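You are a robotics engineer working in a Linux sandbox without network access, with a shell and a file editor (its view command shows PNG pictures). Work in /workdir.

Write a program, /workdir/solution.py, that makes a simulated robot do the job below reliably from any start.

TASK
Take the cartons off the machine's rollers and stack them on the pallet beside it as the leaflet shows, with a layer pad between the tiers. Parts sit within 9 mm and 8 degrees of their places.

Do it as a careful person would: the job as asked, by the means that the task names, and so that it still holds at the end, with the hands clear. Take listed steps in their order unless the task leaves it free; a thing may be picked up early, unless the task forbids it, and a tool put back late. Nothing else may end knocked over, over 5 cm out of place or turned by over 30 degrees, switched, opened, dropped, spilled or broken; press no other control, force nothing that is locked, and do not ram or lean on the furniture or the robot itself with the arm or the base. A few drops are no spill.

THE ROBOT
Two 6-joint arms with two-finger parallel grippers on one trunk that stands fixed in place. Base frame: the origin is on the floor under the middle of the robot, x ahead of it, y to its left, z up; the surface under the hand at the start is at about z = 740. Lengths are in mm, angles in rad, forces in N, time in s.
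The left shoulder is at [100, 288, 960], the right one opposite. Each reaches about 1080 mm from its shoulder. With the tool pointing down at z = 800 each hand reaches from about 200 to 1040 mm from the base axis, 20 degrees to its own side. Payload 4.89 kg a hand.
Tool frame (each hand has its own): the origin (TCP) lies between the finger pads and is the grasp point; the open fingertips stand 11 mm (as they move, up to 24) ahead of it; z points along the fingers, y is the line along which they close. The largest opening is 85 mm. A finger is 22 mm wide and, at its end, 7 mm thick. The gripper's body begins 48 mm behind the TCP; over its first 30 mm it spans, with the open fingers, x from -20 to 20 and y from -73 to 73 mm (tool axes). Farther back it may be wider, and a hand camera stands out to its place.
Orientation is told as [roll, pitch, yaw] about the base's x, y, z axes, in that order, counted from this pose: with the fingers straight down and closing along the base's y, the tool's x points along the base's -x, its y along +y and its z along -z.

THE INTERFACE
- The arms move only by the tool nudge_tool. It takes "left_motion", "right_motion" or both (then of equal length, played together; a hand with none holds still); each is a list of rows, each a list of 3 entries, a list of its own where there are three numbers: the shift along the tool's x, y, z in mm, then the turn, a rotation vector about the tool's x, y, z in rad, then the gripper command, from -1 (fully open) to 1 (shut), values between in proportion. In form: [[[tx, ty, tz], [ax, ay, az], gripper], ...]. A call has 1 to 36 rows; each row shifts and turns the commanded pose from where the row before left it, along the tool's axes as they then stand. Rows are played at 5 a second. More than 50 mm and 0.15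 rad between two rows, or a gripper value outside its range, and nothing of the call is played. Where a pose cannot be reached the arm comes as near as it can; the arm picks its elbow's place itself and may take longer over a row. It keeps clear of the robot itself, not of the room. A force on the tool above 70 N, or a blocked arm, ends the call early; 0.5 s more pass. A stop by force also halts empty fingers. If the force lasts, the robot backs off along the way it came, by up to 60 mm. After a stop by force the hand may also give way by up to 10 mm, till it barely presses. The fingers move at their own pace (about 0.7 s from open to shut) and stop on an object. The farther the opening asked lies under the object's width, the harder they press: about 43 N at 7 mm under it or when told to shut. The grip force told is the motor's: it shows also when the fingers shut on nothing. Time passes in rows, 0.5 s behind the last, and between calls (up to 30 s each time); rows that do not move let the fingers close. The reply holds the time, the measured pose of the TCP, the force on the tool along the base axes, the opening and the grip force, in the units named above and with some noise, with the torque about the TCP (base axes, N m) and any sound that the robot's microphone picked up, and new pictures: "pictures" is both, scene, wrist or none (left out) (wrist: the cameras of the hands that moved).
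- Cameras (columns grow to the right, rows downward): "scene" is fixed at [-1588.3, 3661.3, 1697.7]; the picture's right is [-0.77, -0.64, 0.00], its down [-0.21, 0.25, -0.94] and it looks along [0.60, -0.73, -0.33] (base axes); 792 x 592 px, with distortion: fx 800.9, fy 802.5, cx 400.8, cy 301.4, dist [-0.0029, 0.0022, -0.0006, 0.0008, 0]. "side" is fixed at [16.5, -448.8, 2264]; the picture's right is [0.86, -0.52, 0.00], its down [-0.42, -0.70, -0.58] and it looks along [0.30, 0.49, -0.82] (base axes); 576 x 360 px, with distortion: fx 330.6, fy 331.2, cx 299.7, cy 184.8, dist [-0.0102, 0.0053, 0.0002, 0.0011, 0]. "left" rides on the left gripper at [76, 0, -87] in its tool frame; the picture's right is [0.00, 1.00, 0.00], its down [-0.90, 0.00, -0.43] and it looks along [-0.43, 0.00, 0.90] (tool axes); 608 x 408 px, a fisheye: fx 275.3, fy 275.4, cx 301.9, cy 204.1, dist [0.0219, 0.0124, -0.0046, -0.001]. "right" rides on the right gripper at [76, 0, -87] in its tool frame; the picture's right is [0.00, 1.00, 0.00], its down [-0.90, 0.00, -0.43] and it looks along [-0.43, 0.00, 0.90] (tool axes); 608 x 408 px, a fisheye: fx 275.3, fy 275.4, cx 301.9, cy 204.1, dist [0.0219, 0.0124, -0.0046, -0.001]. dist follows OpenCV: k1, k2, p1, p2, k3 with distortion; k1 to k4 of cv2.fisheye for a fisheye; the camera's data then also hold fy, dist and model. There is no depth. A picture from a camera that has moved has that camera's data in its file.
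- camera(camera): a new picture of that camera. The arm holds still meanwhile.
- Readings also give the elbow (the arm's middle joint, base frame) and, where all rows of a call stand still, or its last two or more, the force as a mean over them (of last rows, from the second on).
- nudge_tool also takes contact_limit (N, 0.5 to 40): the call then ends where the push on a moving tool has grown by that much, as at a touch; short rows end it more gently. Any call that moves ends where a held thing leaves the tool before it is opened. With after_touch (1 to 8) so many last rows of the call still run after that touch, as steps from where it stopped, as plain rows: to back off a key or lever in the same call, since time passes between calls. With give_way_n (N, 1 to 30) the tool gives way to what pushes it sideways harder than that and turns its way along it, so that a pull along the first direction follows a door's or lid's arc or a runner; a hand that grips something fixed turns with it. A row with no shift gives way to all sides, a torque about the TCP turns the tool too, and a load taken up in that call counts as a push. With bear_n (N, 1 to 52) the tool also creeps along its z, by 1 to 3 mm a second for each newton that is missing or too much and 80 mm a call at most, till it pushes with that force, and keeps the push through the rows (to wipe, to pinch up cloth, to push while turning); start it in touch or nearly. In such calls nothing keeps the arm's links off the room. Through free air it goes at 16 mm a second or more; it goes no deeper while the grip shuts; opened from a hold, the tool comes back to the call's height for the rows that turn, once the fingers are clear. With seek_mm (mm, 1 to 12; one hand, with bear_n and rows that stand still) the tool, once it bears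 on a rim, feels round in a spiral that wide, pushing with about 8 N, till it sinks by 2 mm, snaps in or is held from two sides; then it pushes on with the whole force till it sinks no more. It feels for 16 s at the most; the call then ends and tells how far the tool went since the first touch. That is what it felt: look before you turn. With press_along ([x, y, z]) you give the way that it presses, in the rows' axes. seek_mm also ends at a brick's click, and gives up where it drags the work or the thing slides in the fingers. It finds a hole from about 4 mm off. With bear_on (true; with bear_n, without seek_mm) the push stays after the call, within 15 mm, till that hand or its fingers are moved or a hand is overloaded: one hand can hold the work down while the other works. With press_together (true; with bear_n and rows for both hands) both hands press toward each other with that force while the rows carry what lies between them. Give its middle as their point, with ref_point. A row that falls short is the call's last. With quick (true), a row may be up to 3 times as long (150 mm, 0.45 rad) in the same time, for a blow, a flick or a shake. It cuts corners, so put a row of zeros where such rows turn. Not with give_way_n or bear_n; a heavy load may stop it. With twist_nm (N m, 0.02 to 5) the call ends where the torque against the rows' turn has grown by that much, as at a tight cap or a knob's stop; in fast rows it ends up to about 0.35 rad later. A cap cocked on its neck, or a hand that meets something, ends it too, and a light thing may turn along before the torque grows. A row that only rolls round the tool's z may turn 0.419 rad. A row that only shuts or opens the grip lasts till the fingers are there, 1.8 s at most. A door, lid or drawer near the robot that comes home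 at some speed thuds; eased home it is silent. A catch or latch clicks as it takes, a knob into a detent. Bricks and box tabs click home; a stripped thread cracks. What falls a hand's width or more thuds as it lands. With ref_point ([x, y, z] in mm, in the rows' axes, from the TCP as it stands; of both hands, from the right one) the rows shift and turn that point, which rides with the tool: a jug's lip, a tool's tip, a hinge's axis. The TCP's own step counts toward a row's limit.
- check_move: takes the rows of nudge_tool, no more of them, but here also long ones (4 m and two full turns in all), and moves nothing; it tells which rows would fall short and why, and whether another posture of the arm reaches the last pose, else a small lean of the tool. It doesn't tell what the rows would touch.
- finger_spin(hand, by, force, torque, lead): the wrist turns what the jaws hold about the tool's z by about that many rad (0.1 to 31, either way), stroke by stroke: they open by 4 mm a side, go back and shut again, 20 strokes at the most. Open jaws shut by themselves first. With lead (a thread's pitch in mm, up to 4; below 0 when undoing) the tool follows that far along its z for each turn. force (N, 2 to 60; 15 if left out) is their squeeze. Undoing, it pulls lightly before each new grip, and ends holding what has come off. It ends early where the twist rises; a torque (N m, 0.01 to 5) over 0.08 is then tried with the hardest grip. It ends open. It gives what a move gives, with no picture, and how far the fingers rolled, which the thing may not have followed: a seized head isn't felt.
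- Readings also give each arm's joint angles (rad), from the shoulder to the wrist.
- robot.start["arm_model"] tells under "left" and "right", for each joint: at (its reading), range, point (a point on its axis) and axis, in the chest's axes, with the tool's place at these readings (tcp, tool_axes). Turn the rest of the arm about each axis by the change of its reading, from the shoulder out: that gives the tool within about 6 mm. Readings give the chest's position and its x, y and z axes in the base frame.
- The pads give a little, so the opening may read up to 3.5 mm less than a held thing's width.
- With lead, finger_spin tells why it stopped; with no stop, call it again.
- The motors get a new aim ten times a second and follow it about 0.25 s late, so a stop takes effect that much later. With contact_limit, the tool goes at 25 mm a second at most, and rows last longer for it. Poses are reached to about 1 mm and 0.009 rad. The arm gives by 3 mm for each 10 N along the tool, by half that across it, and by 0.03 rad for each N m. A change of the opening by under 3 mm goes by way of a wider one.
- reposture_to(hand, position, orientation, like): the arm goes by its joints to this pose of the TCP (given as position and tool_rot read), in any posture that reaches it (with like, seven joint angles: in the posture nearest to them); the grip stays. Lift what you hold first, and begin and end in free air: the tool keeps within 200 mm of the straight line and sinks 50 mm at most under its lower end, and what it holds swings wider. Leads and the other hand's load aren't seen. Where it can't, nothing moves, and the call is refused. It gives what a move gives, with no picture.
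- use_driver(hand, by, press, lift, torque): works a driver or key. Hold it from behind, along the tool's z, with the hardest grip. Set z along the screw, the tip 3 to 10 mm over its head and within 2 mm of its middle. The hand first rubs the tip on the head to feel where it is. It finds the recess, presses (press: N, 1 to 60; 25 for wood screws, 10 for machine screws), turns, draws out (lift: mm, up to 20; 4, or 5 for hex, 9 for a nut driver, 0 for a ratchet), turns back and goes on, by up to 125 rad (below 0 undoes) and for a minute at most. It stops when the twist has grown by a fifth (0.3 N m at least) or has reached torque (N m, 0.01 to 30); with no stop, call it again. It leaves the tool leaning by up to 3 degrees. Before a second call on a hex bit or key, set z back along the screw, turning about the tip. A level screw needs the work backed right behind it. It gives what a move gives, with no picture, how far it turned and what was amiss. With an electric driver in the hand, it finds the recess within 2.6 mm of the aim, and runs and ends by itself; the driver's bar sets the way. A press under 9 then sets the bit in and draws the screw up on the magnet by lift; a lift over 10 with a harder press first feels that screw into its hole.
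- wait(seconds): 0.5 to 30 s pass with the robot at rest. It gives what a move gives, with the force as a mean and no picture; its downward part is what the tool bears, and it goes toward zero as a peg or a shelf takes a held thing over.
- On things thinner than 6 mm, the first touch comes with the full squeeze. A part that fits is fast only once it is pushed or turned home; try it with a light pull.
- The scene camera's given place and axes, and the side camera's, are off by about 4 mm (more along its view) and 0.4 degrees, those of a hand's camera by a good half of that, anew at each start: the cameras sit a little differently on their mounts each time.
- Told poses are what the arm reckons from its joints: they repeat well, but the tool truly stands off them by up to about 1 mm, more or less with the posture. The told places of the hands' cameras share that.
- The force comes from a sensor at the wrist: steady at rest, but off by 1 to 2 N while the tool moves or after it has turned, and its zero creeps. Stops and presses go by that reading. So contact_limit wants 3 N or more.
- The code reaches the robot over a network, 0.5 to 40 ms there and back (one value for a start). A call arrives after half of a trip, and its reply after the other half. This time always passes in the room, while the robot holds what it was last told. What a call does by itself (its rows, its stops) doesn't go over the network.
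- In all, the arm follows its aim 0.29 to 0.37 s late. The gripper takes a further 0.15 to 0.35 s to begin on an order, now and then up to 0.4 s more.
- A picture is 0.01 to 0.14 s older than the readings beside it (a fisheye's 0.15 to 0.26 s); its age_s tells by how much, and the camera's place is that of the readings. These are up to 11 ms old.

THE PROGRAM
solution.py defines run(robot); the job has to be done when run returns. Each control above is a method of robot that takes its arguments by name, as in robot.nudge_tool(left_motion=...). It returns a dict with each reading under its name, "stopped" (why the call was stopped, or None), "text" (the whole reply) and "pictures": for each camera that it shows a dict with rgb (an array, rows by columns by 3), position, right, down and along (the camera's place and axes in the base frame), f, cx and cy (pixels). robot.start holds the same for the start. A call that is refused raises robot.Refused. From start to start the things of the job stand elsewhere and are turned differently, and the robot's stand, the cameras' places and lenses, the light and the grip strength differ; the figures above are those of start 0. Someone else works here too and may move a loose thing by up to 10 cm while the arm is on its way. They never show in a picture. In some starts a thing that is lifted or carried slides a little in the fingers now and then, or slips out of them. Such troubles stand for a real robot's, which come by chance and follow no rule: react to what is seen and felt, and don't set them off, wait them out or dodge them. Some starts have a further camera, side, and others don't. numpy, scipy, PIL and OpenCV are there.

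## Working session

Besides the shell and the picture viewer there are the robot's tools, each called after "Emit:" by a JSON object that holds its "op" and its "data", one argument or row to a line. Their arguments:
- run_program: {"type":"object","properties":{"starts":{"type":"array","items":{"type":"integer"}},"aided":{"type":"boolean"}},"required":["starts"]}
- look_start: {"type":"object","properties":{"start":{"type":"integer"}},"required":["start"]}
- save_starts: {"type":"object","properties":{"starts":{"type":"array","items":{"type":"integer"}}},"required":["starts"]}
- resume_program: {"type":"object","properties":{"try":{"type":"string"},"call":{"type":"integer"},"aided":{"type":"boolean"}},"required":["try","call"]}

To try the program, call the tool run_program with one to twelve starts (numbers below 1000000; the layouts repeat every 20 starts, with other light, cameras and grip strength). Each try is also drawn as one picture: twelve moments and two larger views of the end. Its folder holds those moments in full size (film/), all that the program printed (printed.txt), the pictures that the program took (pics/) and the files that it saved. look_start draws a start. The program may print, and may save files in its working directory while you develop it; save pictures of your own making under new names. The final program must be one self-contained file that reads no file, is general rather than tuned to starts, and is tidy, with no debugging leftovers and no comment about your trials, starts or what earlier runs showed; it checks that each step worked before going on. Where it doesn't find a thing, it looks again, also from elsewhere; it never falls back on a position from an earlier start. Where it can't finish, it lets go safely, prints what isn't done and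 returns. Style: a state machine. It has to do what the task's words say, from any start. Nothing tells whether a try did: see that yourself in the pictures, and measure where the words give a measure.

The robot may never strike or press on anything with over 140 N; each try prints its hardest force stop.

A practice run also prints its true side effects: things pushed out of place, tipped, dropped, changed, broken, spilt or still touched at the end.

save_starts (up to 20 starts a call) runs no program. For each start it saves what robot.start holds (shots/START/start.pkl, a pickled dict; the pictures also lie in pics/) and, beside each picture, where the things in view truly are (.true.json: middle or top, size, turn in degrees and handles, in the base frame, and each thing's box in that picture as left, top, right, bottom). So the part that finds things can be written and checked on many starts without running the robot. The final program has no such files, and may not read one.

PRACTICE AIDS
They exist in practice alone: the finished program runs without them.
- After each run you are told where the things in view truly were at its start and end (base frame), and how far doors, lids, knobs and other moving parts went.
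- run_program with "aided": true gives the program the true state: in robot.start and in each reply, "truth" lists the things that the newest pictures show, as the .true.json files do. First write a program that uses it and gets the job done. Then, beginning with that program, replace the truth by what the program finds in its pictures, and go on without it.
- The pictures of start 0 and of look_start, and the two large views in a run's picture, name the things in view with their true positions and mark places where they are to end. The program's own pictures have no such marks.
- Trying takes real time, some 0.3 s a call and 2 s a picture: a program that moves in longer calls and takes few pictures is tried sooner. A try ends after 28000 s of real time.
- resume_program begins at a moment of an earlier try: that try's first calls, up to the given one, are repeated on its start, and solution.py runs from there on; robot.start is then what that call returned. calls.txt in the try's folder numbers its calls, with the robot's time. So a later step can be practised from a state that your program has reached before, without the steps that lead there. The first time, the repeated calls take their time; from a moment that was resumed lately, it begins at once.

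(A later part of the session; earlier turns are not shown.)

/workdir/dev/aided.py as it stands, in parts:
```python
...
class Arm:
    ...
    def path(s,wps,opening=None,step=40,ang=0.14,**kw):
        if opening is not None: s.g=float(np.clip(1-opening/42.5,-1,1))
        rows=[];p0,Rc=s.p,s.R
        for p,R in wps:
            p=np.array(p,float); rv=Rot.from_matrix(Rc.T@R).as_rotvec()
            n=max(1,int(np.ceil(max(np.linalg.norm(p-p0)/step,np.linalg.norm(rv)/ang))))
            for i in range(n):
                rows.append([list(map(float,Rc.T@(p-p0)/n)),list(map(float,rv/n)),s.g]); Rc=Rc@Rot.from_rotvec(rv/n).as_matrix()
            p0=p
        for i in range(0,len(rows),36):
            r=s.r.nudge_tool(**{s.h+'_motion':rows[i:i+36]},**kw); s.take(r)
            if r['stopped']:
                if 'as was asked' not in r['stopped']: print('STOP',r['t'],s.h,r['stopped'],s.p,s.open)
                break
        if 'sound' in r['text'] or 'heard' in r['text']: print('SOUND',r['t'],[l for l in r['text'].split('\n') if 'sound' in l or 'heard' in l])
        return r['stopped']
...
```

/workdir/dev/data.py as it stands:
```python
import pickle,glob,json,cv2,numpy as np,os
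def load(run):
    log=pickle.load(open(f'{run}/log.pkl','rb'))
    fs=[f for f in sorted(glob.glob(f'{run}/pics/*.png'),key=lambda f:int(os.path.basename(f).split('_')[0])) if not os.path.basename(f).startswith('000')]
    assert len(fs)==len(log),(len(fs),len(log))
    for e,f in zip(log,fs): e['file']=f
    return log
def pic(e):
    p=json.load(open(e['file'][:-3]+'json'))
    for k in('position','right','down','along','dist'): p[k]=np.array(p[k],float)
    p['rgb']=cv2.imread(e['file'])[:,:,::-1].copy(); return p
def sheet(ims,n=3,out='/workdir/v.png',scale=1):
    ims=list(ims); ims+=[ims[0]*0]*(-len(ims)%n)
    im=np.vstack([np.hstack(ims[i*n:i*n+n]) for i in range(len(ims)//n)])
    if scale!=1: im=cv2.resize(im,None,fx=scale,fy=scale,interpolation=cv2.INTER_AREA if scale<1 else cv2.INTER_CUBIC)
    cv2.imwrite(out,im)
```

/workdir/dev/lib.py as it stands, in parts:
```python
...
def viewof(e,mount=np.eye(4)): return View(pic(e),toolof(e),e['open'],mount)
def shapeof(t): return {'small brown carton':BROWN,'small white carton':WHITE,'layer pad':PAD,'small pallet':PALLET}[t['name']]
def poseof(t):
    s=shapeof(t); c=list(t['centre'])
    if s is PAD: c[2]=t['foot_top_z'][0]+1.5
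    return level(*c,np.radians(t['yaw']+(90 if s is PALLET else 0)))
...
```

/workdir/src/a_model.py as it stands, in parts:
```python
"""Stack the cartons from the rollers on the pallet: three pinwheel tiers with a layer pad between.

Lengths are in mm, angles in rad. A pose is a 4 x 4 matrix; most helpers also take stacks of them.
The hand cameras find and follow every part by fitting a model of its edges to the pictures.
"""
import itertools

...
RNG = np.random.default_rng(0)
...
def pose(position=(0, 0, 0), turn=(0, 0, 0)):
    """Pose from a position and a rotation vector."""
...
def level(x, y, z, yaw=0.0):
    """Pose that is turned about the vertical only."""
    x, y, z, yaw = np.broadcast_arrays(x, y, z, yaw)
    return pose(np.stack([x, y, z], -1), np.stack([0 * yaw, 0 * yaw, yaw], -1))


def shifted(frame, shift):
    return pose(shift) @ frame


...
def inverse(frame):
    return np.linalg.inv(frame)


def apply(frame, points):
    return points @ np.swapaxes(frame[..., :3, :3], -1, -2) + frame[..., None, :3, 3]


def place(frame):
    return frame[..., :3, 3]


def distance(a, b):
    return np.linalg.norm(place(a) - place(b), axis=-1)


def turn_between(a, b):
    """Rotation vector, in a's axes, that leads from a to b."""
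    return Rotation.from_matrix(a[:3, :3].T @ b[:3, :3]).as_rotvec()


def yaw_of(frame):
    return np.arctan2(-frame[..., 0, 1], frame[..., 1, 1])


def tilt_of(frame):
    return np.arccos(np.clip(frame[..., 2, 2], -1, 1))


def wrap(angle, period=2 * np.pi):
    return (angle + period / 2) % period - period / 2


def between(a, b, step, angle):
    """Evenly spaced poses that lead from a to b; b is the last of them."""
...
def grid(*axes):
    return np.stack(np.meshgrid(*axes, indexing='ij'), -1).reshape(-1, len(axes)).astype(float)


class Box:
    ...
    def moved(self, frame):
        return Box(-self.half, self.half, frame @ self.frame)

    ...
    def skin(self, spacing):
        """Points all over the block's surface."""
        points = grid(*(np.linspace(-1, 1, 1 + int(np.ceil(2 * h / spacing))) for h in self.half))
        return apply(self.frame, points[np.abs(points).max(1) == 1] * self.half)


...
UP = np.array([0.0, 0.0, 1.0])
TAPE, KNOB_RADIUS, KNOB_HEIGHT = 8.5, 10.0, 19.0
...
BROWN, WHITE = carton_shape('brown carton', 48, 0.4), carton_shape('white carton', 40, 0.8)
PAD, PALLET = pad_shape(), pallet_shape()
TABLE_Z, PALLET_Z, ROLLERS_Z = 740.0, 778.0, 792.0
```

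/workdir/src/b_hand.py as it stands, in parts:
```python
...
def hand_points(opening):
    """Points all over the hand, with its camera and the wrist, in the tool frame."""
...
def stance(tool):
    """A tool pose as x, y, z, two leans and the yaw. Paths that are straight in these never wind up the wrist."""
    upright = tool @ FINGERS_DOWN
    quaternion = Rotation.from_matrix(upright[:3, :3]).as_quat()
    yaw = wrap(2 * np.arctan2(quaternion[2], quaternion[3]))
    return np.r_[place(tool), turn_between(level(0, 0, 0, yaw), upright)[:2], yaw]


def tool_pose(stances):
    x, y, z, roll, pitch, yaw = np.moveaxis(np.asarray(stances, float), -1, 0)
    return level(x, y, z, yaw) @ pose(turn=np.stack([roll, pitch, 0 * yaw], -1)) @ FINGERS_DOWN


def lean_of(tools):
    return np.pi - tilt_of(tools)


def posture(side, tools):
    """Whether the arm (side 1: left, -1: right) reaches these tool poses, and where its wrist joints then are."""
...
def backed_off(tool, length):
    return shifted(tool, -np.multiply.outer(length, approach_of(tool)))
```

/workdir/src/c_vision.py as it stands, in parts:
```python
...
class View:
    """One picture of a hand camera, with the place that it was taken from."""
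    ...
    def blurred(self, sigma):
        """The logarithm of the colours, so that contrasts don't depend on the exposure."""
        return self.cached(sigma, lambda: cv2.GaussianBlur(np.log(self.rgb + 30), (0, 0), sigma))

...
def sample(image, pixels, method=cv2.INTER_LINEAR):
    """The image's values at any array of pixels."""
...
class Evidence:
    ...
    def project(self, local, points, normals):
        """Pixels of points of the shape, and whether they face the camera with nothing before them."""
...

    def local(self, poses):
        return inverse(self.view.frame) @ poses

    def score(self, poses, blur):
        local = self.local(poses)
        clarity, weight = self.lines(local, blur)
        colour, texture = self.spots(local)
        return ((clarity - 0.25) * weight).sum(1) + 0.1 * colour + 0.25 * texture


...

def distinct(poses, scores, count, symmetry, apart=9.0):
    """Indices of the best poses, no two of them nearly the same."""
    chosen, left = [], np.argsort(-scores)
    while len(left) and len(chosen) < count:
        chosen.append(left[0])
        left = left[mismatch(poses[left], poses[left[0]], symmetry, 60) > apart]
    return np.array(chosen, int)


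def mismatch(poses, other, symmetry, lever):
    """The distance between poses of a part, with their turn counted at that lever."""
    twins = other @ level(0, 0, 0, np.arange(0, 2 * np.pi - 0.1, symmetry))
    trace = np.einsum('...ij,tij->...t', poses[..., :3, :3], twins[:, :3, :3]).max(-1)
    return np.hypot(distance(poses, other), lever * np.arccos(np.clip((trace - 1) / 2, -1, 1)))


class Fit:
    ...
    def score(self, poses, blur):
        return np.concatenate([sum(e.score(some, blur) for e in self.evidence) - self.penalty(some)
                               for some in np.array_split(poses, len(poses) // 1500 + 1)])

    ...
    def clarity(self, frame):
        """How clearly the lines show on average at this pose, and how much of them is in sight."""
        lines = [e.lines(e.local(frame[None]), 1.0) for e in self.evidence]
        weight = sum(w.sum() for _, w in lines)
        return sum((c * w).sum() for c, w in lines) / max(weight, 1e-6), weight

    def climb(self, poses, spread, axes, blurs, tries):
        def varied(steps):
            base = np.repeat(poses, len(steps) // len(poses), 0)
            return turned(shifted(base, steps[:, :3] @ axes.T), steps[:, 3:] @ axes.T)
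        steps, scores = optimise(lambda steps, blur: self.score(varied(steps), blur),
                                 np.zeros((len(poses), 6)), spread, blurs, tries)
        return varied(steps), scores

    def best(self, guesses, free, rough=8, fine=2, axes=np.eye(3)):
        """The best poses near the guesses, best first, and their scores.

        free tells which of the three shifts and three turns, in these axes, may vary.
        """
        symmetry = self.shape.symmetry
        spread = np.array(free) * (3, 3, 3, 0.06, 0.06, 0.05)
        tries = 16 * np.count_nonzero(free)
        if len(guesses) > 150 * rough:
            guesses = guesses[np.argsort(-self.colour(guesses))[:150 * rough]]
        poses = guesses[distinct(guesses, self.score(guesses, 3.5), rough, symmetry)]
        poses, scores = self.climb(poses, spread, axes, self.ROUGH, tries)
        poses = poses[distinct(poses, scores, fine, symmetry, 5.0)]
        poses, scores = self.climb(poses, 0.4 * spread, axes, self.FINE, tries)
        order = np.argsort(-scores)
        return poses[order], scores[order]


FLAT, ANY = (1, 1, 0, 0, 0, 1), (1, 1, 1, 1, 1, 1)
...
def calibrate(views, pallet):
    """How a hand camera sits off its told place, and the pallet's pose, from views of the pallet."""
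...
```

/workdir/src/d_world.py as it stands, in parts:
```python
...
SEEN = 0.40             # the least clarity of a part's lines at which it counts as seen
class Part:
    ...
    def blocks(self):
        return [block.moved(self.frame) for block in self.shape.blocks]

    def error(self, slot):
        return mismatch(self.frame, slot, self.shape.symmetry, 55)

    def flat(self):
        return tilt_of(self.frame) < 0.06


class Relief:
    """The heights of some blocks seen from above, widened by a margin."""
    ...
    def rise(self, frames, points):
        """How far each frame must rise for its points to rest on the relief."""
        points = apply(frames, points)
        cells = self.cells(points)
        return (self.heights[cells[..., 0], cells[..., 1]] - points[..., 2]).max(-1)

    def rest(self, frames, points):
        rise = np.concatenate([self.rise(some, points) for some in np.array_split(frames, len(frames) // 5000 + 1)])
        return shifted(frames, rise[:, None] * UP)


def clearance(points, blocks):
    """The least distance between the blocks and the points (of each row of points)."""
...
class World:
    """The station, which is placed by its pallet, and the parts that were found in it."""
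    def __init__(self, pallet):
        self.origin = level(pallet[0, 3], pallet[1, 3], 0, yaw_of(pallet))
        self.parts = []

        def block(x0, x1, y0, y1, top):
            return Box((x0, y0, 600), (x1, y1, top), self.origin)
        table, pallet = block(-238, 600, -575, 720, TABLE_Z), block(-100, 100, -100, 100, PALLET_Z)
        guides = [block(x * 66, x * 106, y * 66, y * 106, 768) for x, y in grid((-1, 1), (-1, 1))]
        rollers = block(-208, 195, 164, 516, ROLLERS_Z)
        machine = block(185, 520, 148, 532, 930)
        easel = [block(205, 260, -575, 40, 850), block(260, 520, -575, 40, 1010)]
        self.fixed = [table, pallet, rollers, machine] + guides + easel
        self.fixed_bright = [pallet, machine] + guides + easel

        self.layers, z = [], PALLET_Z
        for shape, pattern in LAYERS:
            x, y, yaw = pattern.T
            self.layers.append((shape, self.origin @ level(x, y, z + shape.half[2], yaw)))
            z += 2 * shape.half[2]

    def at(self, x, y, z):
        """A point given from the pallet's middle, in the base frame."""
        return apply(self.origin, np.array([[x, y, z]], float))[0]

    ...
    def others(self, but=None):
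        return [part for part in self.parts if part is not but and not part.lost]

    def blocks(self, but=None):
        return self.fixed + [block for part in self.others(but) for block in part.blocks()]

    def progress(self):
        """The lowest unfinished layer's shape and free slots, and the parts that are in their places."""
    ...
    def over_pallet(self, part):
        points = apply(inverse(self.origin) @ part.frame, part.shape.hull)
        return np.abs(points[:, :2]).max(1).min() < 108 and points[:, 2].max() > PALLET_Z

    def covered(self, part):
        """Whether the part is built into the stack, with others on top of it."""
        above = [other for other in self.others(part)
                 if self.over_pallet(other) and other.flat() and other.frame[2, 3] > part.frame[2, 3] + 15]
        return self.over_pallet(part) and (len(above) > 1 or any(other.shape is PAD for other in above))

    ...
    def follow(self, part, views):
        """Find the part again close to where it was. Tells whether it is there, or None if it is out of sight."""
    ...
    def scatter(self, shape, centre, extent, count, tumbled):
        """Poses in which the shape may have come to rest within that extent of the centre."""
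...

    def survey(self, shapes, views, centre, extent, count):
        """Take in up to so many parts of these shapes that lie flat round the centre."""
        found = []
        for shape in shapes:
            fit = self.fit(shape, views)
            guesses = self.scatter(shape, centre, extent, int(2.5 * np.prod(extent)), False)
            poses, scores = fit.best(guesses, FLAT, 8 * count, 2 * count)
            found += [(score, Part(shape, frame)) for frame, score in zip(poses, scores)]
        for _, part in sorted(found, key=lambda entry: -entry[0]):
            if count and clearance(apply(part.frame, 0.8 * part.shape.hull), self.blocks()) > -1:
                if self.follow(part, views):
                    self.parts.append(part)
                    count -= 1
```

```bash
cd /workdir && python3 - <<'E'
p='/workdir/src/c_vision.py'; s=open(p).read()
s=s.replace('''    def local(self, poses):
''','''    def warmth(self, frame):
        """Red less blue at the plain spots that are in sight."""
        shape = self.shape
        pixels, seen, _ = self.project(self.local(frame[None]), shape.spot_points, [shape.spot_normals])
        red, _, blue = sample(self.view.blurred(1.0), pixels[0][seen[0] & ~shape.printed]).T
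        return red - blue

    def local(self, poses):
''')
s=s.replace('''    def climb(self, poses''','''    def warmth(self, frame):
        return np.median(np.concatenate([e.warmth(frame) for e in self.evidence]))

    def climb(self, poses''')
open(p,'w').write(s)
p='/workdir/src/d_world.py'; s=open(p).read()
i=s.index('    def survey(')
s=s[:i]+'''    def survey(self, shape, views, centre, extent, count):
        """Take in up to so many more parts that lie flat round the centre and look like this shape."""
        guesses = self.scatter(shape, centre, extent, int(2 * np.prod(extent)), False)
        for frame in self.fit(shape, views).best(guesses, FLAT, 4 * count + 6, count + 6, 25)[0]:
            part = Part(shape, frame)
            if count and clearance(apply(frame, 0.8 * shape.hull), self.blocks()) > -1 and self.follow(part, views):
                self.parts.append(part)
                count -= 1

    def sort_cartons(self, views):
        """Tell the white cartons from the brown ones, which are in the majority and look warmer."""
        cartons = [part for part in self.parts if part.shape is not PAD]
        warmth = [self.fit(part.shape, views, part).warmth(part.frame) for part in cartons]
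        self.white_below = np.percentile(warmth, 70) - 0.07
        for part, value in zip(cartons, warmth):
            shape = WHITE if value < self.white_below else BROWN
            part.shape, part.frame = shape, shifted(part.frame, (shape.half - part.shape.half) * UP)
        for part in cartons:
            self.follow(part, views)


'''
s=s.replace("        self.parts = []\n","        self.parts = []\n        self.white_below = None\n")
open(p,'w').write(s)
p='/workdir/src/c_vision.py'; s=open(p).read()
s=s.replace("def best(self, guesses, free, rough=8, fine=2, axes=np.eye(3)):","def best(self, guesses, free, rough=8, fine=2, apart=9.0, axes=np.eye(3)):")
s=s.replace("self.score(guesses, 3.5), rough, symmetry)]","self.score(guesses, 3.5), rough, symmetry, apart)]")
s=s.replace("distinct(poses, scores, fine, symmetry, 5.0)","distinct(poses, scores, fine, symmetry, 0.6 * apart)")
s=s.replace("symmetry, apart=9.0):","symmetry, apart):")
open(p,'w').write(s)
E
cat > src/e_arm.py <<'E'
# ---------------------------------------------------------------- moving


class Dropped(Exception):
    """The held part has left the fingers."""


class Blocked(Exception):
    """The arm met something, or could not get where it was sent."""


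class Arm:
    def __init__(self, robot, name):
        self.robot, self.name = robot, name
        self.side = 1 if name == 'left' else -1
        self.mount = np.eye(4)
        self.command = -1.0
        self.holding = False
        self.read(robot.start)

    def read(self, reply):
        turn = Rotation.from_euler('xyz', reply[self.name + '_tool_rot']).as_rotvec()
        self.tool = pose(reply[self.name + '_position'], turn) @ FINGERS_DOWN
        self.opening = float(np.clip(reply[self.name + '_opening'], 0, OPEN))

    def rows(self, poses):
        rows = []
        for a, b in zip([self.tool] + poses, poses):
            rows.append([place(inverse(a) @ b).tolist(), turn_between(a, b).tolist(), self.command])
        return rows

    def reaches(self, waypoints):
        """Ask the robot whether it could go through these poses."""
        poses, stances = [], [stance(tool) for tool in [self.tool, *waypoints]]
        for a, b in zip(stances, stances[1:]):
            poses += list(tool_pose(np.linspace(a, b, 2 + int(np.linalg.norm((b - a)[3:]) / 0.8))[1:]))
        return 'fall short' not in self.robot.check_move(**{self.name + '_motion': self.rows(poses)})['text']

    def move(self, waypoints, step=45.0, touch=None):
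        """Go through the poses. With touch (N) it ends at a contact, and tells whether there was one."""
        poses, heading = [], np.zeros(3)
        for a, b in zip([self.tool, *waypoints], waypoints):
            way = place(b) - place(a)
            if touch is None and way @ heading < 0.5 * np.linalg.norm(way) * np.linalg.norm(heading):
                poses.append(a)
            poses += list(between(a, b, step, 0.14))
            heading = way
        options = {} if touch is None else {'contact_limit': touch}
        for first in range(0, len(poses), 35):
            some = poses[first:first + 35]
            some = list(between(self.tool, some[0], 49, 0.149)) + some[1:]
            reply = self.robot.nudge_tool(**{self.name + '_motion': self.rows(some[:36])}, **options)
            self.read(reply)
            stopped = reply['stopped'] or ''
            if self.holding and ('left the tool' in stopped or self.opening < 8):
                raise Dropped
            if touch is not None and 'as was asked' in stopped:
                return True
            if stopped:
                raise Blocked(stopped)
        if distance(self.tool, poses[-1]) > 6 or np.linalg.norm(turn_between(self.tool, poses[-1])) > 0.06:
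            raise Blocked('the hand did not get to its aim')
        return False

    def aim_fingers(self, opening):
        """The fingers go to this opening along with the next move."""
        self.command = float(np.clip(1 - opening / (OPEN / 2), -1, 1))

    def set_fingers(self, opening):
        self.aim_fingers(opening)
        self.read(self.robot.nudge_tool(**{self.name + '_motion': self.rows([self.tool])}))

    def look(self):
        """A picture from the hand's camera, once the arm has come to rest."""
        self.read(self.robot.wait(seconds=0.5))
        if self.holding and self.opening < 8:
            raise Dropped
        picture = self.robot.camera(camera=self.name)['pictures'][self.name]
        return View(picture, self.tool, self.opening, self.mount)


def route(start, goals, points, relief, margin):
    """Tool poses that lead from start through the goals (stances), as low as keeps the points over the relief.

    The way rises no sooner and sinks no later than it must, and ends above the last goal.
    """
    nodes = [stance(start)]
    for goal in goals:
        way = goal - nodes[-1]
        count = int(np.ceil(max(np.linalg.norm(way[:2]) / 32, np.linalg.norm(way[3:]) / 0.13, 1)))
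        nodes += list(np.linspace(nodes[-1], goal, count + 1)[1:])
    nodes = np.array(nodes)
    swept = np.linspace(nodes[:-1], nodes[1:], 5)
    least = (swept[..., 2] + relief.rise(tool_pose(swept), points)).max(0) + margin
    least = np.maximum(np.r_[nodes[0, 2], least], np.r_[least, nodes[-1, 2]])
    nodes[:, 2] = np.minimum(np.maximum.accumulate(least), np.maximum.accumulate(least[::-1])[::-1])
    return list(tool_pose(nodes))


def viewpoint(arm, target, range_, yaw, lean=0.0):
    """A tool pose within reach from which the hand's camera has the target in the clear part of its picture."""
    tool = tool_pose([0, 0, 0, 0, -lean, yaw])
    offset = tool[:3, :3] @ (np.array([76, 0, -87]) + range_ * np.array([-0.16, 0, 0.99]))
    tool = shifted(tool, target - offset)
    home = np.array([520, 330 * arm.side, tool[2, 3]])
    tools = shifted(tool, np.outer(np.linspace(0, 1, 21), home - place(tool)))
    return tools[np.argmax(posture(arm.side, tools)[0] & posture(arm.side, shifted(tools, 40 * UP))[0])]


E
cat > src/f_plan.py <<'E'
# ---------------------------------------------------------------- planning a grasp

HOVER = 80.0
KNOB_GRASP = 28.0       # from the middle of a pad's plate up to the TCP


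def carton_grasps(part):
    """Tool poses that pinch the carton, with the width between the fingers and a cost for each."""
    half, axes = part.shape.half, part.frame[:3, :3]
    tools, widths, costs = [], [], []
    for across, other in ((1, 2), (2, 1)):
        for closing in np.outer((-1, 1), axes[:, across]):
            if abs(closing[2]) > 0.8:
                continue
            down = closing * closing[2] - UP
            down /= np.linalg.norm(down)
            steepest = np.eye(4)
            steepest[:3, :3] = np.transpose([np.cross(closing, down), closing, down])
            square = wrap(np.arctan2(axes[:, 0] @ steepest[:3, 0], axes[:, 0] @ down), np.pi / 2)
            leans = np.unique(np.round(np.r_[np.arange(-0.9, 0.91, 0.15), square, square / 2], 2))
            lean, offset, back = grid(leans, (0, -10, 10, -20, 20, -38, 38), (10, 15, 21, 27)).T
            some = steepest @ pose(turn=np.outer(lean, (0, 1, 0)))
            some[:, :3, 3] = place(part.frame) + np.outer(offset, axes[:, 0]) - back[:, None] * some[:, :3, 2]
            pinch = np.abs(place(inverse(part.frame) @ some @ pose((0, 0, 10))))
            good = (pinch[:, 0] < half[0] - 10) & (pinch[:, other] < half[other] - 7)
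            hanging = np.linalg.norm((place(some @ pose((0, 0, 8))) - place(part.frame))[:, :2], axis=1)
            tools.append(some[good])
            widths.append(np.full(good.sum(), 2 * half[across]))
            costs.append((np.abs(offset) / 50 + hanging / 60 + (back - 10) / 30)[good])
    return np.concatenate(tools), np.concatenate(widths), np.concatenate(costs)


def pad_grasps(part):
    yaw = np.arange(8) * np.pi / 4
    tools = part.frame @ level(0, 0, KNOB_GRASP, yaw) @ FINGERS_DOWN
    return tools, np.full(8, 2 * KNOB_RADIUS), 0.3 * (np.arange(8) % 2)


class Plan:
    """How one arm takes a part (pick, opened so wide) and where it puts it (target)."""

    def __init__(self, arm, part, pick, width, opening, target):
        self.arm, self.part, self.width = arm, part, width
        self.pick, self.opening, self.target = pick, opening, target
        self.hold = inverse(pick) @ part.frame

    @property
    def put(self):
        return self.target @ inverse(self.hold)


class Planner:
    """Finds grasps and places for one part and one arm that are within reach and clear of everything else."""

    def __init__(self, world, arm, part):
        self.world, self.arm, self.part = world, arm, part
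        self.blocks = world.blocks(part)
        self.hands = {}

    def reachable(self, tools):
        return posture(self.arm.side, tools)[0] & posture(self.arm.side, backed_off(tools, HOVER))[0]

    def opening_at(self, tool, frame, width, gaps):
        """The widest of these gaps beside the part with which the hand gets in and out, as an opening."""
        if clearance(posture(self.arm.side, tool)[1], self.blocks) < 58:
            return None
        for gap in gaps:
            opening = min(width + 2 * gap, OPEN)
            if opening not in self.hands:
                self.hands[opening] = hand_points(opening)
            points = apply(backed_off(tool, np.array([0, 15, 40])), self.hands[opening]).reshape(-1, 3)
            if (clearance(points, self.blocks) > min(2.5, gap / 2)
                    and clearance(points, [block.moved(frame) for block in self.part.shape.blocks]) > 1):
                return opening
        return None

    def pick_opening(self, tool, width):
        return self.opening_at(tool, self.part.frame, width, (15, 8) if self.part.shape is PAD else (9, 6, 4, 2.5))

    def put_opening(self, tool, target, width):
        return self.opening_at(tool, target, width, (12, 6) if self.part.shape is PAD else (7, 4.5, 2.5))

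    def free(self, targets, room):
        """Which targets leave that much room round the part."""
        half = self.part.shape.half
        rim = apply(targets, self.part.shape.blocks[0].skin(12))
        rim[..., 2] = np.maximum(rim[..., 2], rim[..., 2].min(-1, keepdims=True) + min(half[2], 10))
        beside = [block for block in self.blocks if block.skin(1e4)[:, 2].max() > rim[..., 2].min()]
        return clearance(rim, beside) > room

    def with_twins(self, targets, costs):
        twins = level(0, 0, 0, np.arange(0, 2 * np.pi - 0.1, self.part.shape.symmetry))
        return (targets[:, None] @ twins).reshape(-1, 4, 4), np.repeat(costs, len(twins))

    def slots(self, free):
        """The place in the stack that the part is already near, or else the next one, eased round its neighbours."""
        slot = min(free, key=self.part.error)
        if self.part.error(slot) > 30:
            slot = free[0]
        shifts = grid((0, -1.5, 1.5, -3, 3), (0, -1.5, 1.5, -3, 3), (0,))
        shifts = shifts[np.argsort(np.linalg.norm(shifts, axis=1))][:21]
        targets = shifted(slot, shifts)
        fitting = np.r_[np.flatnonzero(self.free(targets, 2.5)), np.flatnonzero(self.free(targets, 0.8))][:1]
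        return self.with_twins(targets[fitting], np.zeros(len(fitting)))

    def spare_places(self, on_end=False):
        """Free places off the pallet for putting the part down for a while."""
        shape = self.part.shape
        table = np.r_[grid(np.arange(-160, 121, 40), (610, 640), (TABLE_Z,)),
                      grid(np.arange(-140, 101, 40), np.arange(-460, -180, 45), (TABLE_Z,))]
        rollers = grid(np.arange(-135, 101, 33), np.arange(225, 470, 30), (ROLLERS_Z,))
        spots = table if on_end or shape is PAD else np.r_[rollers, table]
        yaws = np.arange(4) * np.pi / 4 if on_end else np.array([0, np.pi / 2])
        x, y, z = np.repeat(spots, len(yaws), 0).T
        targets = self.world.origin @ level(x, y, z + shape.half[0 if on_end else 2], np.tile(yaws, len(spots)))
        targets = np.concatenate([some[self.free(some, 26)] for some in (targets[z == TABLE_Z], targets[z > TABLE_Z])
                                  if len(some)])
        if on_end:
            ends = pose(turn=np.outer((1, -1), (0, np.pi / 2, 0)))
            targets = np.concatenate([turn @ end for turn in (targets, targets @ level(0, 0, 0, np.pi)) for end in ends])
            return targets, distance(targets, self.part.frame) / 300
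        return self.with_twins(targets, distance(targets, self.part.frame) / 300)

    def cheapest(self, targets, holds, costs, most_lean):
        """Pairs of a target and a hold, by their indices, that the arm reaches: the cheapest first."""
        puts = targets[0][:, None] @ inverse(holds)
        t, h = np.nonzero(lean_of(puts) < most_lean)
        puts = puts[t, h]
        costs = costs[h] + targets[1][t] + lean_of(puts) + 0.15 * np.abs(yaw_of(puts) + 0.3 * self.arm.side)
        order = np.argsort(costs)[:60000]
        order = order[self.reachable(puts[order])] if len(order) else order
        return zip(t[order], h[order], puts[order])

    def plan(self, targets, most_lean):
        """The best way to take the part to one of the targets (poses and costs), or None."""
        part = self.part
        picks, widths, costs = (pad_grasps if part.shape is PAD else carton_grasps)(part)
        good = self.reachable(picks) & (lean_of(picks) < 1.15)
        picks, widths, costs = picks[good], widths[good], costs[good]
        costs = costs + lean_of(picks) + 0.15 * np.abs(yaw_of(picks))
        openings, tested, refused = {}, 0, 0
        for t, h, put in self.cheapest(targets, inverse(picks) @ part.frame, costs, most_lean):
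            if h not in openings:
                openings[h] = self.pick_opening(picks[h], widths[h])
            if openings[h] is None:
                continue
            tested += 1
            if self.put_opening(put, targets[0][t], widths[h]):
                if self.arm.reaches([backed_off(picks[h], HOVER), picks[h], backed_off(put, HOVER), put]):
                    return Plan(self.arm, part, picks[h], widths[h], openings[h], targets[0][t])
                refused += 1
            if tested > 1500 or refused > 12:
                break
        return None

    def retarget(self, hold, width, targets, most_lean):
        """The best of the targets for the part as it now sits in the fingers, or None."""
        for t, _, put in itertools.islice(self.cheapest(targets, hold[None], np.zeros(1), most_lean), 400):
            if self.put_opening(put, targets[0][t], width):
                return targets[0][t]
        return None


E
cat > src/g_job.py <<'E'
# ---------------------------------------------------------------- the job


class State(enum.Enum):
    FIND_PALLET = enum.auto()
    SURVEY = enum.auto()
    CHOOSE = enum.auto()
    APPROACH = enum.auto()
    GRASP = enum.auto()
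    CARRY = enum.auto()
    SET_DOWN = enum.auto()
    RELEASE = enum.auto()
    INSPECT = enum.auto()
    CHECK_LAYER = enum.auto()
    SEARCH = enum.auto()
    RECOVER = enum.auto()
    FINISH = enum.auto()
    DONE = enum.auto()


# How often the states that may repeat are allowed to run.
LIMITS = {State.CHOOSE: 90, State.APPROACH: 140, State.CARRY: 110, State.SEARCH: 30, State.RECOVER: 20}


class Job:
    """The state machine. Each state is the method of its name, and returns the next state."""

    def __init__(self, robot):
        self.robot = robot
        self.left, self.right = Arm(robot, 'left'), Arm(robot, 'right')
        self.arm = self.left
        self.world = self.plan = self.pallet = self.trouble = None
        self.checked = None
        self.retries = 0

    def run(self):
        state, visits = State.FIND_PALLET, collections.Counter()
        while state is not State.DONE:
            visits[state] += 1
            if visits[state] > LIMITS.get(state, np.inf):
                state = self.give_up('it took too many attempts')
            try:
                state = getattr(self, state.name.lower())()
            except Dropped:
                print(f'The {self.plan.part.shape.name} slipped out of the fingers.')
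                self.arm.holding, self.plan.part.lost = False, True
                self.plan.part.frame = self.arm.tool @ self.plan.hold
                state = State.RECOVER
            except (Blocked, self.robot.Refused) as reason:
                print(f'The {self.arm.name} arm stopped: {reason}')
                state = State.DONE if state is State.FINISH else State.RECOVER

    def give_up(self, reason):
        self.trouble = reason
        return State.FINISH

    # ---- ways of getting about

    def travel(self, tool):
        """Take the empty hand to a pose, over everything that stands in the way."""
        unknown = any(part.lost for part in self.world.parts) or len(self.world.parts) < 14
        points = hand_points(OPEN)
        relief = Relief(self.world.blocks(), 14)
        goal = stance(tool)
        floor = 975 if unknown else 0
        way = route(self.arm.tool, [goal], points, relief, 25)
        way = [shifted(step, max(floor - step[2, 3], 0) * UP) for step in way]
        self.arm.move(way if unknown else way + [tool])

    def park(self):
        self.arm.aim_fingers(OPEN)
        home = tool_pose([430, 560 * self.arm.side, 1090, 0, 0, 0])
        if distance(self.arm.tool, home) > 10:
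            self.arm.move([shifted(self.arm.tool, max(1050 - self.arm.tool[2, 3], 0) * UP), *tool_pose(
                np.linspace(stance(self.arm.tool) * (1, 1, 0, 1, 1, 1) + (0, 0, max(self.arm.tool[2, 3], 1050), 0, 0, 0),
                            stance(home), 5)[1:])])

    def use(self, arm):
        if arm is not self.arm:
            self.park()
            self.arm = arm

    def look_at(self, target, range_, yaw, lean=0.0):
        self.arm.aim_fingers(OPEN)
        self.travel(viewpoint(self.arm, target, range_, yaw, lean))
        return self.arm.look()

    def look_round(self, target, range_=210):
        """Pictures of a spot from four sides."""
        return [self.look_at(target, range_, yaw, lean) for yaw, lean in ((1.5, 0.3), (0, 0.3), (0, -0.4), (-1.5, 0.3))]

    # ---- finding things

    def find_pallet(self):
        views = [View(self.robot.start['pictures'][arm.name], arm.tool, arm.opening, arm.mount)
                 for arm in (self.left, self.right)]
        self.use(self.right)
        pallet = find_pallet(views)
        for x, y in ((560, -80), (720, -80), (450, 100)):
            if pallet is None:
                self.arm.move([tool_pose([x, y, 1100, 0, 0, 0])])
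                pallet = find_pallet([self.arm.look()])
        if pallet is None:
            return self.give_up('the pallet was not found')
        self.world, self.pallet = World(pallet), pallet
        return State.SURVEY

    def calibrate_camera(self):
        top = self.world.at(0, 0, PALLET_Z)
        views = [self.look_at(top, range_, yaw) for range_, yaw in ((340, 0), (270, 1.5), (270, -1.5), (270, 0))]
        self.arm.mount, self.pallet = calibrate(views, self.pallet)

    def survey(self):
        """Calibrate both cameras on the pallet, and find the pads and the cartons."""
        self.use(self.right)
        self.calibrate_camera()
        pad_views = [self.look_at(self.world.at(x, -330, TABLE_Z), 340, 0) for x in (-110, 90)]
        self.use(self.left)
        self.calibrate_camera()
        world = self.world = World(self.pallet)
        world.survey(PAD, pad_views, world.at(-20, -330, 0), (180, 170), 2)
        views = []
        for spots in (((-120, 270), (60, 270), (60, 410), (-120, 410)), ((-30, 230), (-30, 450), (-30, 340))):
            missing = 12 - sum(part.shape is not PAD for part in world.parts)
            if missing:
                views += [self.look_at(world.at(x, y, 840), 230, 0) for x, y in spots]
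                world.survey(BROWN, views, world.at(-20, 340, 0), (160, 165), missing)
        if not any(part.shape is not PAD for part in world.parts):
            return self.give_up('no cartons were found')
        world.sort_cartons(views)
        for shape, middle in ((BROWN, (-20, 340)), (WHITE, (-20, 340)), (PAD, (-20, -330))):
            needed = sum(len(slots) for kind, slots in world.layers if kind is shape)
            for _ in range(needed - sum(part.shape is shape for part in world.parts)):
                world.parts.append(Part(shape, pose(world.at(*middle, ROLLERS_Z))))
                world.parts[-1].lost = True
        return State.CHOOSE

    def verify(self, views, centre, radius):
        """Follow the loose parts round the centre; those that are not where they were count as lost."""
        for part in sorted(self.world.others(), key=lambda part: -part.frame[2, 3]):
            if np.linalg.norm((place(part.frame) - centre)[:2]) < radius and not self.world.covered(part):
                part.lost = self.world.follow(part, views) is False

    def search(self):
        """Look for a lost part: round where it was last known, then all over the table."""
        world = self.world
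        first = next(part for part in world.parts if part.lost)
        self.use(self.right if first.shape is PAD else self.left)
        last = world.local(first.frame)
        sweep = sorted([(x, y) for x in (-110, 80) for y in (-420, -210, 0, 210, 400, 590)],
                       key=lambda spot: np.hypot(*(spot - last[:2])))
        for x, y in [last[:2]] + sweep:
            centre = world.at(x, y, 0)
            centre[2] = Relief(world.blocks(), 40).rise(pose(centre), np.zeros((1, 3))).clip(TABLE_Z, 860) + 10
            views = self.look_round(centre)
            self.verify(views, centre, 200)
            while self.find_lost(views, centre):
                pass
            if not first.lost:
                self.checked = None
                return State.CHOOSE
        return self.give_up(f'a {first.shape.name} was not found')

    def find_lost(self, views, centre):
        """Find one of the lost parts in these views."""
        world, finds = self.world, []
        for shape in {part.shape for part in world.parts if part.lost}:
            found = world.search(shape, views, centre, (135, 135))
            if found and (shape is PAD or self.arm is self.right or
                          (world.fit(shape, views).warmth(found[1]) < world.white_below) == (shape is WHITE)):
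                finds.append((*found, shape))
        if not finds:
            return False
        _, frame, shape = max(finds, key=lambda find: find[0])
        part = min((part for part in world.parts if part.lost and part.shape is shape),
                   key=lambda part: distance(part.frame, frame))
        part.frame, part.lost = frame, False
        return True

    # ---- deciding

    def choose(self):
        """Decide which part to move next, and where to."""
        world = self.world
        if any(part.lost for part in world.parts):
            return State.SEARCH
        shape, free, settled = world.progress()
        layer_done = shape is None or len(free) == (1 if shape is PAD else 4)
        if layer_done and settled and self.checked != len(settled):
            self.checked = len(settled)
            return State.CHECK_LAYER
        if shape is None:
            return State.FINISH
        loose = [part for part in world.parts if part not in settled]
        strays = sorted((part for part in loose if world.over_pallet(part) or not part.flat()),
                        key=lambda part: -part.frame[2, 3])
        supply = sorted((part for part in loose if part.shape is shape),
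                        key=lambda part: abs(world.local(part.frame)[1]) + 0.2 * part.frame[0, 3])
        self.plan, self.retries = None, 0
        for part in strays:
            self.plan = self.plan or self.plan_for(part, free if part.shape is shape else [], True)
        if not any(world.over_pallet(part) for part in strays):
            for aside in (False, True):
                for part in supply:
                    self.plan = self.plan or self.plan_for(part, free, aside)
        return State.APPROACH if self.plan else self.give_up(f'no {shape.name} can be taken and laid')

    def plan_for(self, part, slots, aside):
        """A plan that takes the part to a slot or, if it may be put aside, that sets it upright or on end."""
        y = part.frame[1, 3]
        arms = [self.right, self.left] if part.shape is PAD else [self.left, self.right]
        planners = [Planner(self.world, arm, part) for arm in arms if y * arm.side > -380]
        for planner in planners:
            plan = slots and planner.plan(planner.slots(slots), 0.55)
            if aside:
                plan = plan or planner.plan(planner.spare_places(), 0.95)
                if part.shape is not PAD and tilt_of(part.frame) > 0.7 and abs(part.frame[2, 0]) < 0.95:
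                    plan = plan or planner.plan(planner.spare_places(on_end=True), 0.95)
            if plan:
                return plan
        return None

    # ---- moving one part

    def approach(self):
        """Hover over the part, look at it closely, and correct the grasp."""
        plan, part = self.plan, self.plan.part
        self.use(plan.arm)
        self.arm.aim_fingers(plan.opening)
        self.travel(backed_off(plan.pick, HOVER))
        before = part.frame
        view = self.arm.look()
        if self.world.follow(part, [view]) is False:
            part.lost = True
            return State.CHOOSE
        if part.error(before) > 4:
            return State.CHOOSE
        plan.pick = part.frame @ inverse(plan.hold)
        return State.GRASP

    def grasp(self):
        arm, plan = self.arm, self.plan
        arm.move([backed_off(plan.pick, 48)])
        if arm.move([plan.pick], touch=6) and distance(arm.tool, plan.pick) > 2.5:
            print(f'The fingers touched something on the way to the {plan.part.shape.name}.')
            return self.abandon_grasp()
        arm.set_fingers(0)
        if abs(arm.opening - plan.width) > 4.5:
            print(f'The fingers did not close on the {plan.part.shape.name}.')
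            return self.abandon_grasp()
        arm.holding = True
        change = self.measure_hold()
        if change is None or change > 6:
            print(f'The {plan.part.shape.name} does not sit in the fingers as planned.')
            return self.abandon_grasp()
        return State.CARRY

    def abandon_grasp(self):
        arm = self.arm
        arm.holding, self.plan.part.lost = False, True
        arm.set_fingers(max(self.plan.opening, arm.opening + 6))
        arm.move([backed_off(arm.tool, HOVER)])
        return State.CHOOSE

    def measure_hold(self):
        """See how the part sits in the fingers. Tells how far that has changed, or None if it can't be seen."""
        plan, part = self.plan, self.plan.part
        view = self.arm.look()
        spread = np.repeat([(2, 0, 2, 0, 0.04, 0), (7, 0, 6, 0, 0.2, 0), (22, 0, 14, 0, 0.7, 0)], (100, 400, 2000), 0)
        free = (1, 0.2, 1, 0.1, 1, 0.1)
        if part.shape is PAD:
            spread, free = spread * (0.3, 0, 0.4, 0, 0.7, 0) + (0, 0, 0, 0, 0, 0.1), (1, 0.2, 1, 0.1, 0.7, 0.7)
        steps = RNG.normal(0, spread)
        pinch = view.tool @ pose((0, 0, 10))
        guesses = pinch @ pose(steps[:, :3], steps[:, 3:]) @ inverse(pinch) @ view.tool @ plan.hold
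        fit = self.world.fit(part.shape, [view], part, held=True)
        frame = fit.best(guesses, free, 6, 2, axes=view.tool[:3, :3])[0][0]
        if fit.clarity(frame)[0] < SEEN:
            return None
        hold = inverse(view.tool) @ frame
        change = mismatch(hold, plan.hold, part.shape.symmetry, 55)
        plan.hold, part.frame = hold, frame
        return change

    def legs(self):
        """The legs of the way to the target, each a list of stances of the tool."""
        plan, world = self.plan, self.world
        here, put = stance(self.arm.tool), stance(plan.put)
        start, end = world.local(self.arm.tool @ plan.hold), world.local(plan.target)
        if np.abs(end[:2]).max() > 100 or plan.part.shape is PAD:
            return [[put]]
        over = put + np.r_[2.5 * np.sign(end[:2]), 0, 0, 0, 0]
        if start[1] < 150:
            return [[over]]
        # The carton crosses the gap to the pallet end first, so that it could not fall into it.
        yaws = put[5] + wrap(yaw_of(world.origin) + np.pi / 2 - yaw_of(plan.target), np.pi) + np.pi * np.arange(-1, 2)
        yaw = min(yaws, key=lambda yaw: abs(yaw - here[5]) + abs(yaw - put[5]) + 0.2 * abs(yaw + 1))
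        offset = level(0, 0, 0, yaw - put[5])[:2, :2] @ (place(plan.put) - place(plan.target))[:2]
        lane = end[0] + 8 * np.sign(end[0])
        edge, inside = (np.r_[world.at(lane, y, 0)[:2] + offset, put[2:5], yaw] for y in (215, max(end[1], 25)))
        edge[2] = ROLLERS_Z
        return [[edge], [inside, over]]

    def carry(self):
        """Carry the part to its target, low over the ground, and check after each leg that it hasn't slid."""
        arm, plan = self.arm, self.plan
        planner = Planner(self.world, arm, plan.part)
        if not self.fit_target(planner):
            return State.SET_DOWN
        relief = Relief(planner.blocks, 8)
        for leg in self.legs():
            points = np.r_[hand_points(plan.width), apply(plan.hold, plan.part.shape.hull)]
            arm.move(route(arm.tool, leg, points, relief, 18), step=33)
            change = self.measure_hold()
            if change is None or change > 3:
                print(f'The {plan.part.shape.name} has slid in the fingers.')
                self.retries += 1
                if self.retries < 6:
                    return State.CARRY
        return State.SET_DOWN

    def fit_target(self, planner):
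        """Keep the target if the part, as it is held, can be set down there; else choose a spare place."""
        plan = self.plan
        target = planner.retarget(plan.hold, plan.width, (plan.target[None], np.zeros(1)), 0.97)
        if target is None:
            target = planner.retarget(plan.hold, plan.width, planner.spare_places(), 0.97)
        if target is None and plan.part.shape is not PAD:
            target = planner.retarget(plan.hold, plan.width, planner.spare_places(on_end=True), 0.97)
        if target is None:
            frame = self.arm.tool @ plan.hold
            target = Relief(planner.blocks).rest(frame[None], plan.part.shape.hull)[0]
        plan.target = target
        return True

    def set_down(self):
        arm, plan = self.arm, self.plan
        put = plan.put
        above = shifted(put, (place(arm.tool) - place(put)).clip(-3, 3) * (1, 1, 0))
        way = [shifted(above, height * UP) for height in (arm.tool[2, 3] - put[2, 3], 9)]
        touched = arm.move(way + [shifted(put, 5 * UP), shifted(put, -9 * UP)], touch=5)
        early = arm.tool[2, 3] - put[2, 3]
        if touched and early > 3:
            print(f'The {plan.part.shape.name} touched {early:.0f} mm early.')
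            self.retries += 2
            if self.retries < 6:
                arm.move([shifted(arm.tool, 15 * UP)], step=15)
                self.measure_hold()
                return State.CARRY
        return State.RELEASE

    def release(self):
        arm, plan, part = self.arm, self.plan, self.plan.part
        part.frame = arm.tool @ plan.hold
        if mismatch(part.frame, plan.target, part.shape.symmetry, 55) < 8:
            part.frame = plan.target
        opening = Planner(self.world, arm, part).put_opening(arm.tool, part.frame, plan.width)
        arm.holding = False
        arm.set_fingers(opening or plan.width + 6)
        arm.move([backed_off(arm.tool, 45), backed_off(arm.tool, HOVER + 10)], step=25)
        part.layings += self.world.over_pallet(part)
        return State.INSPECT

    def inspect(self):
        """See where the part has come to lie, and whether its neighbours are still in their places."""
        part = self.plan.part
        self.verify([self.arm.look()], place(part.frame), 125)
        part.lost = part.lost or not part.flat()
        return State.CHOOSE

    def check_layer(self):
        top = max(part.frame[2, 3] + part.shape.half[2] for part in self.world.progress()[2])
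        centre = self.world.at(0, 0, top)
        self.verify([self.look_at(centre, 220, 0)], centre, 125)
        return State.CHOOSE

    # ---- trouble and the end

    def recover(self):
        """After a drop or a stop: get the hand clear, then go on from what is seen."""
        arm = self.arm
        if self.world is None:
            return self.give_up('the arm was stopped')
        arm.move([shifted(arm.tool, (25 if arm.holding else 70) * UP)], step=25)
        if arm.holding:
            self.measure_hold()
            return State.CARRY
        return State.CHOOSE if self.world.parts else State.SURVEY

    def finish(self):
        arm = self.arm
        if arm.holding:
            arm.holding = False
            arm.move([shifted(arm.tool, -200 * UP)], touch=5)
            arm.set_fingers(self.plan.width + 10)
            arm.move([backed_off(arm.tool, HOVER)], step=25)
        self.park()
        if self.trouble:
            done = len(self.world.progress()[2]) if self.world else 0
            print(f'Not done, because {self.trouble}: only {done} of the 12 cartons and 2 pads are in their places.')
        else:
            print('The stack is built.')
        return State.DONE


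def run(robot):
    Job(robot).run()
E
sed -i 's/^import itertools/import collections\nimport enum\nimport itertools/' src/a_model.py
cat > dev/wrap.py <<'E'


# ======================= DEV WRAPPER =======================
import pickle, time, builtins, traceback
DEV = dict(log=[], t=0.0, truth=None, job=None, state='', n=0, t0=time.process_time())
np.set_printoptions(precision=1, suppress=True, linewidth=170)
def note(*a): builtins.print('%6.1f' % DEV['t'], *a, file=open('out.txt', 'a'))
def print(*a): builtins.print('%6.1f' % DEV['t'], *a); note('>>', *a)
def tshape(t): return {'small brown carton': BROWN, 'small white carton': WHITE, 'layer pad': PAD}.get(t['name'])
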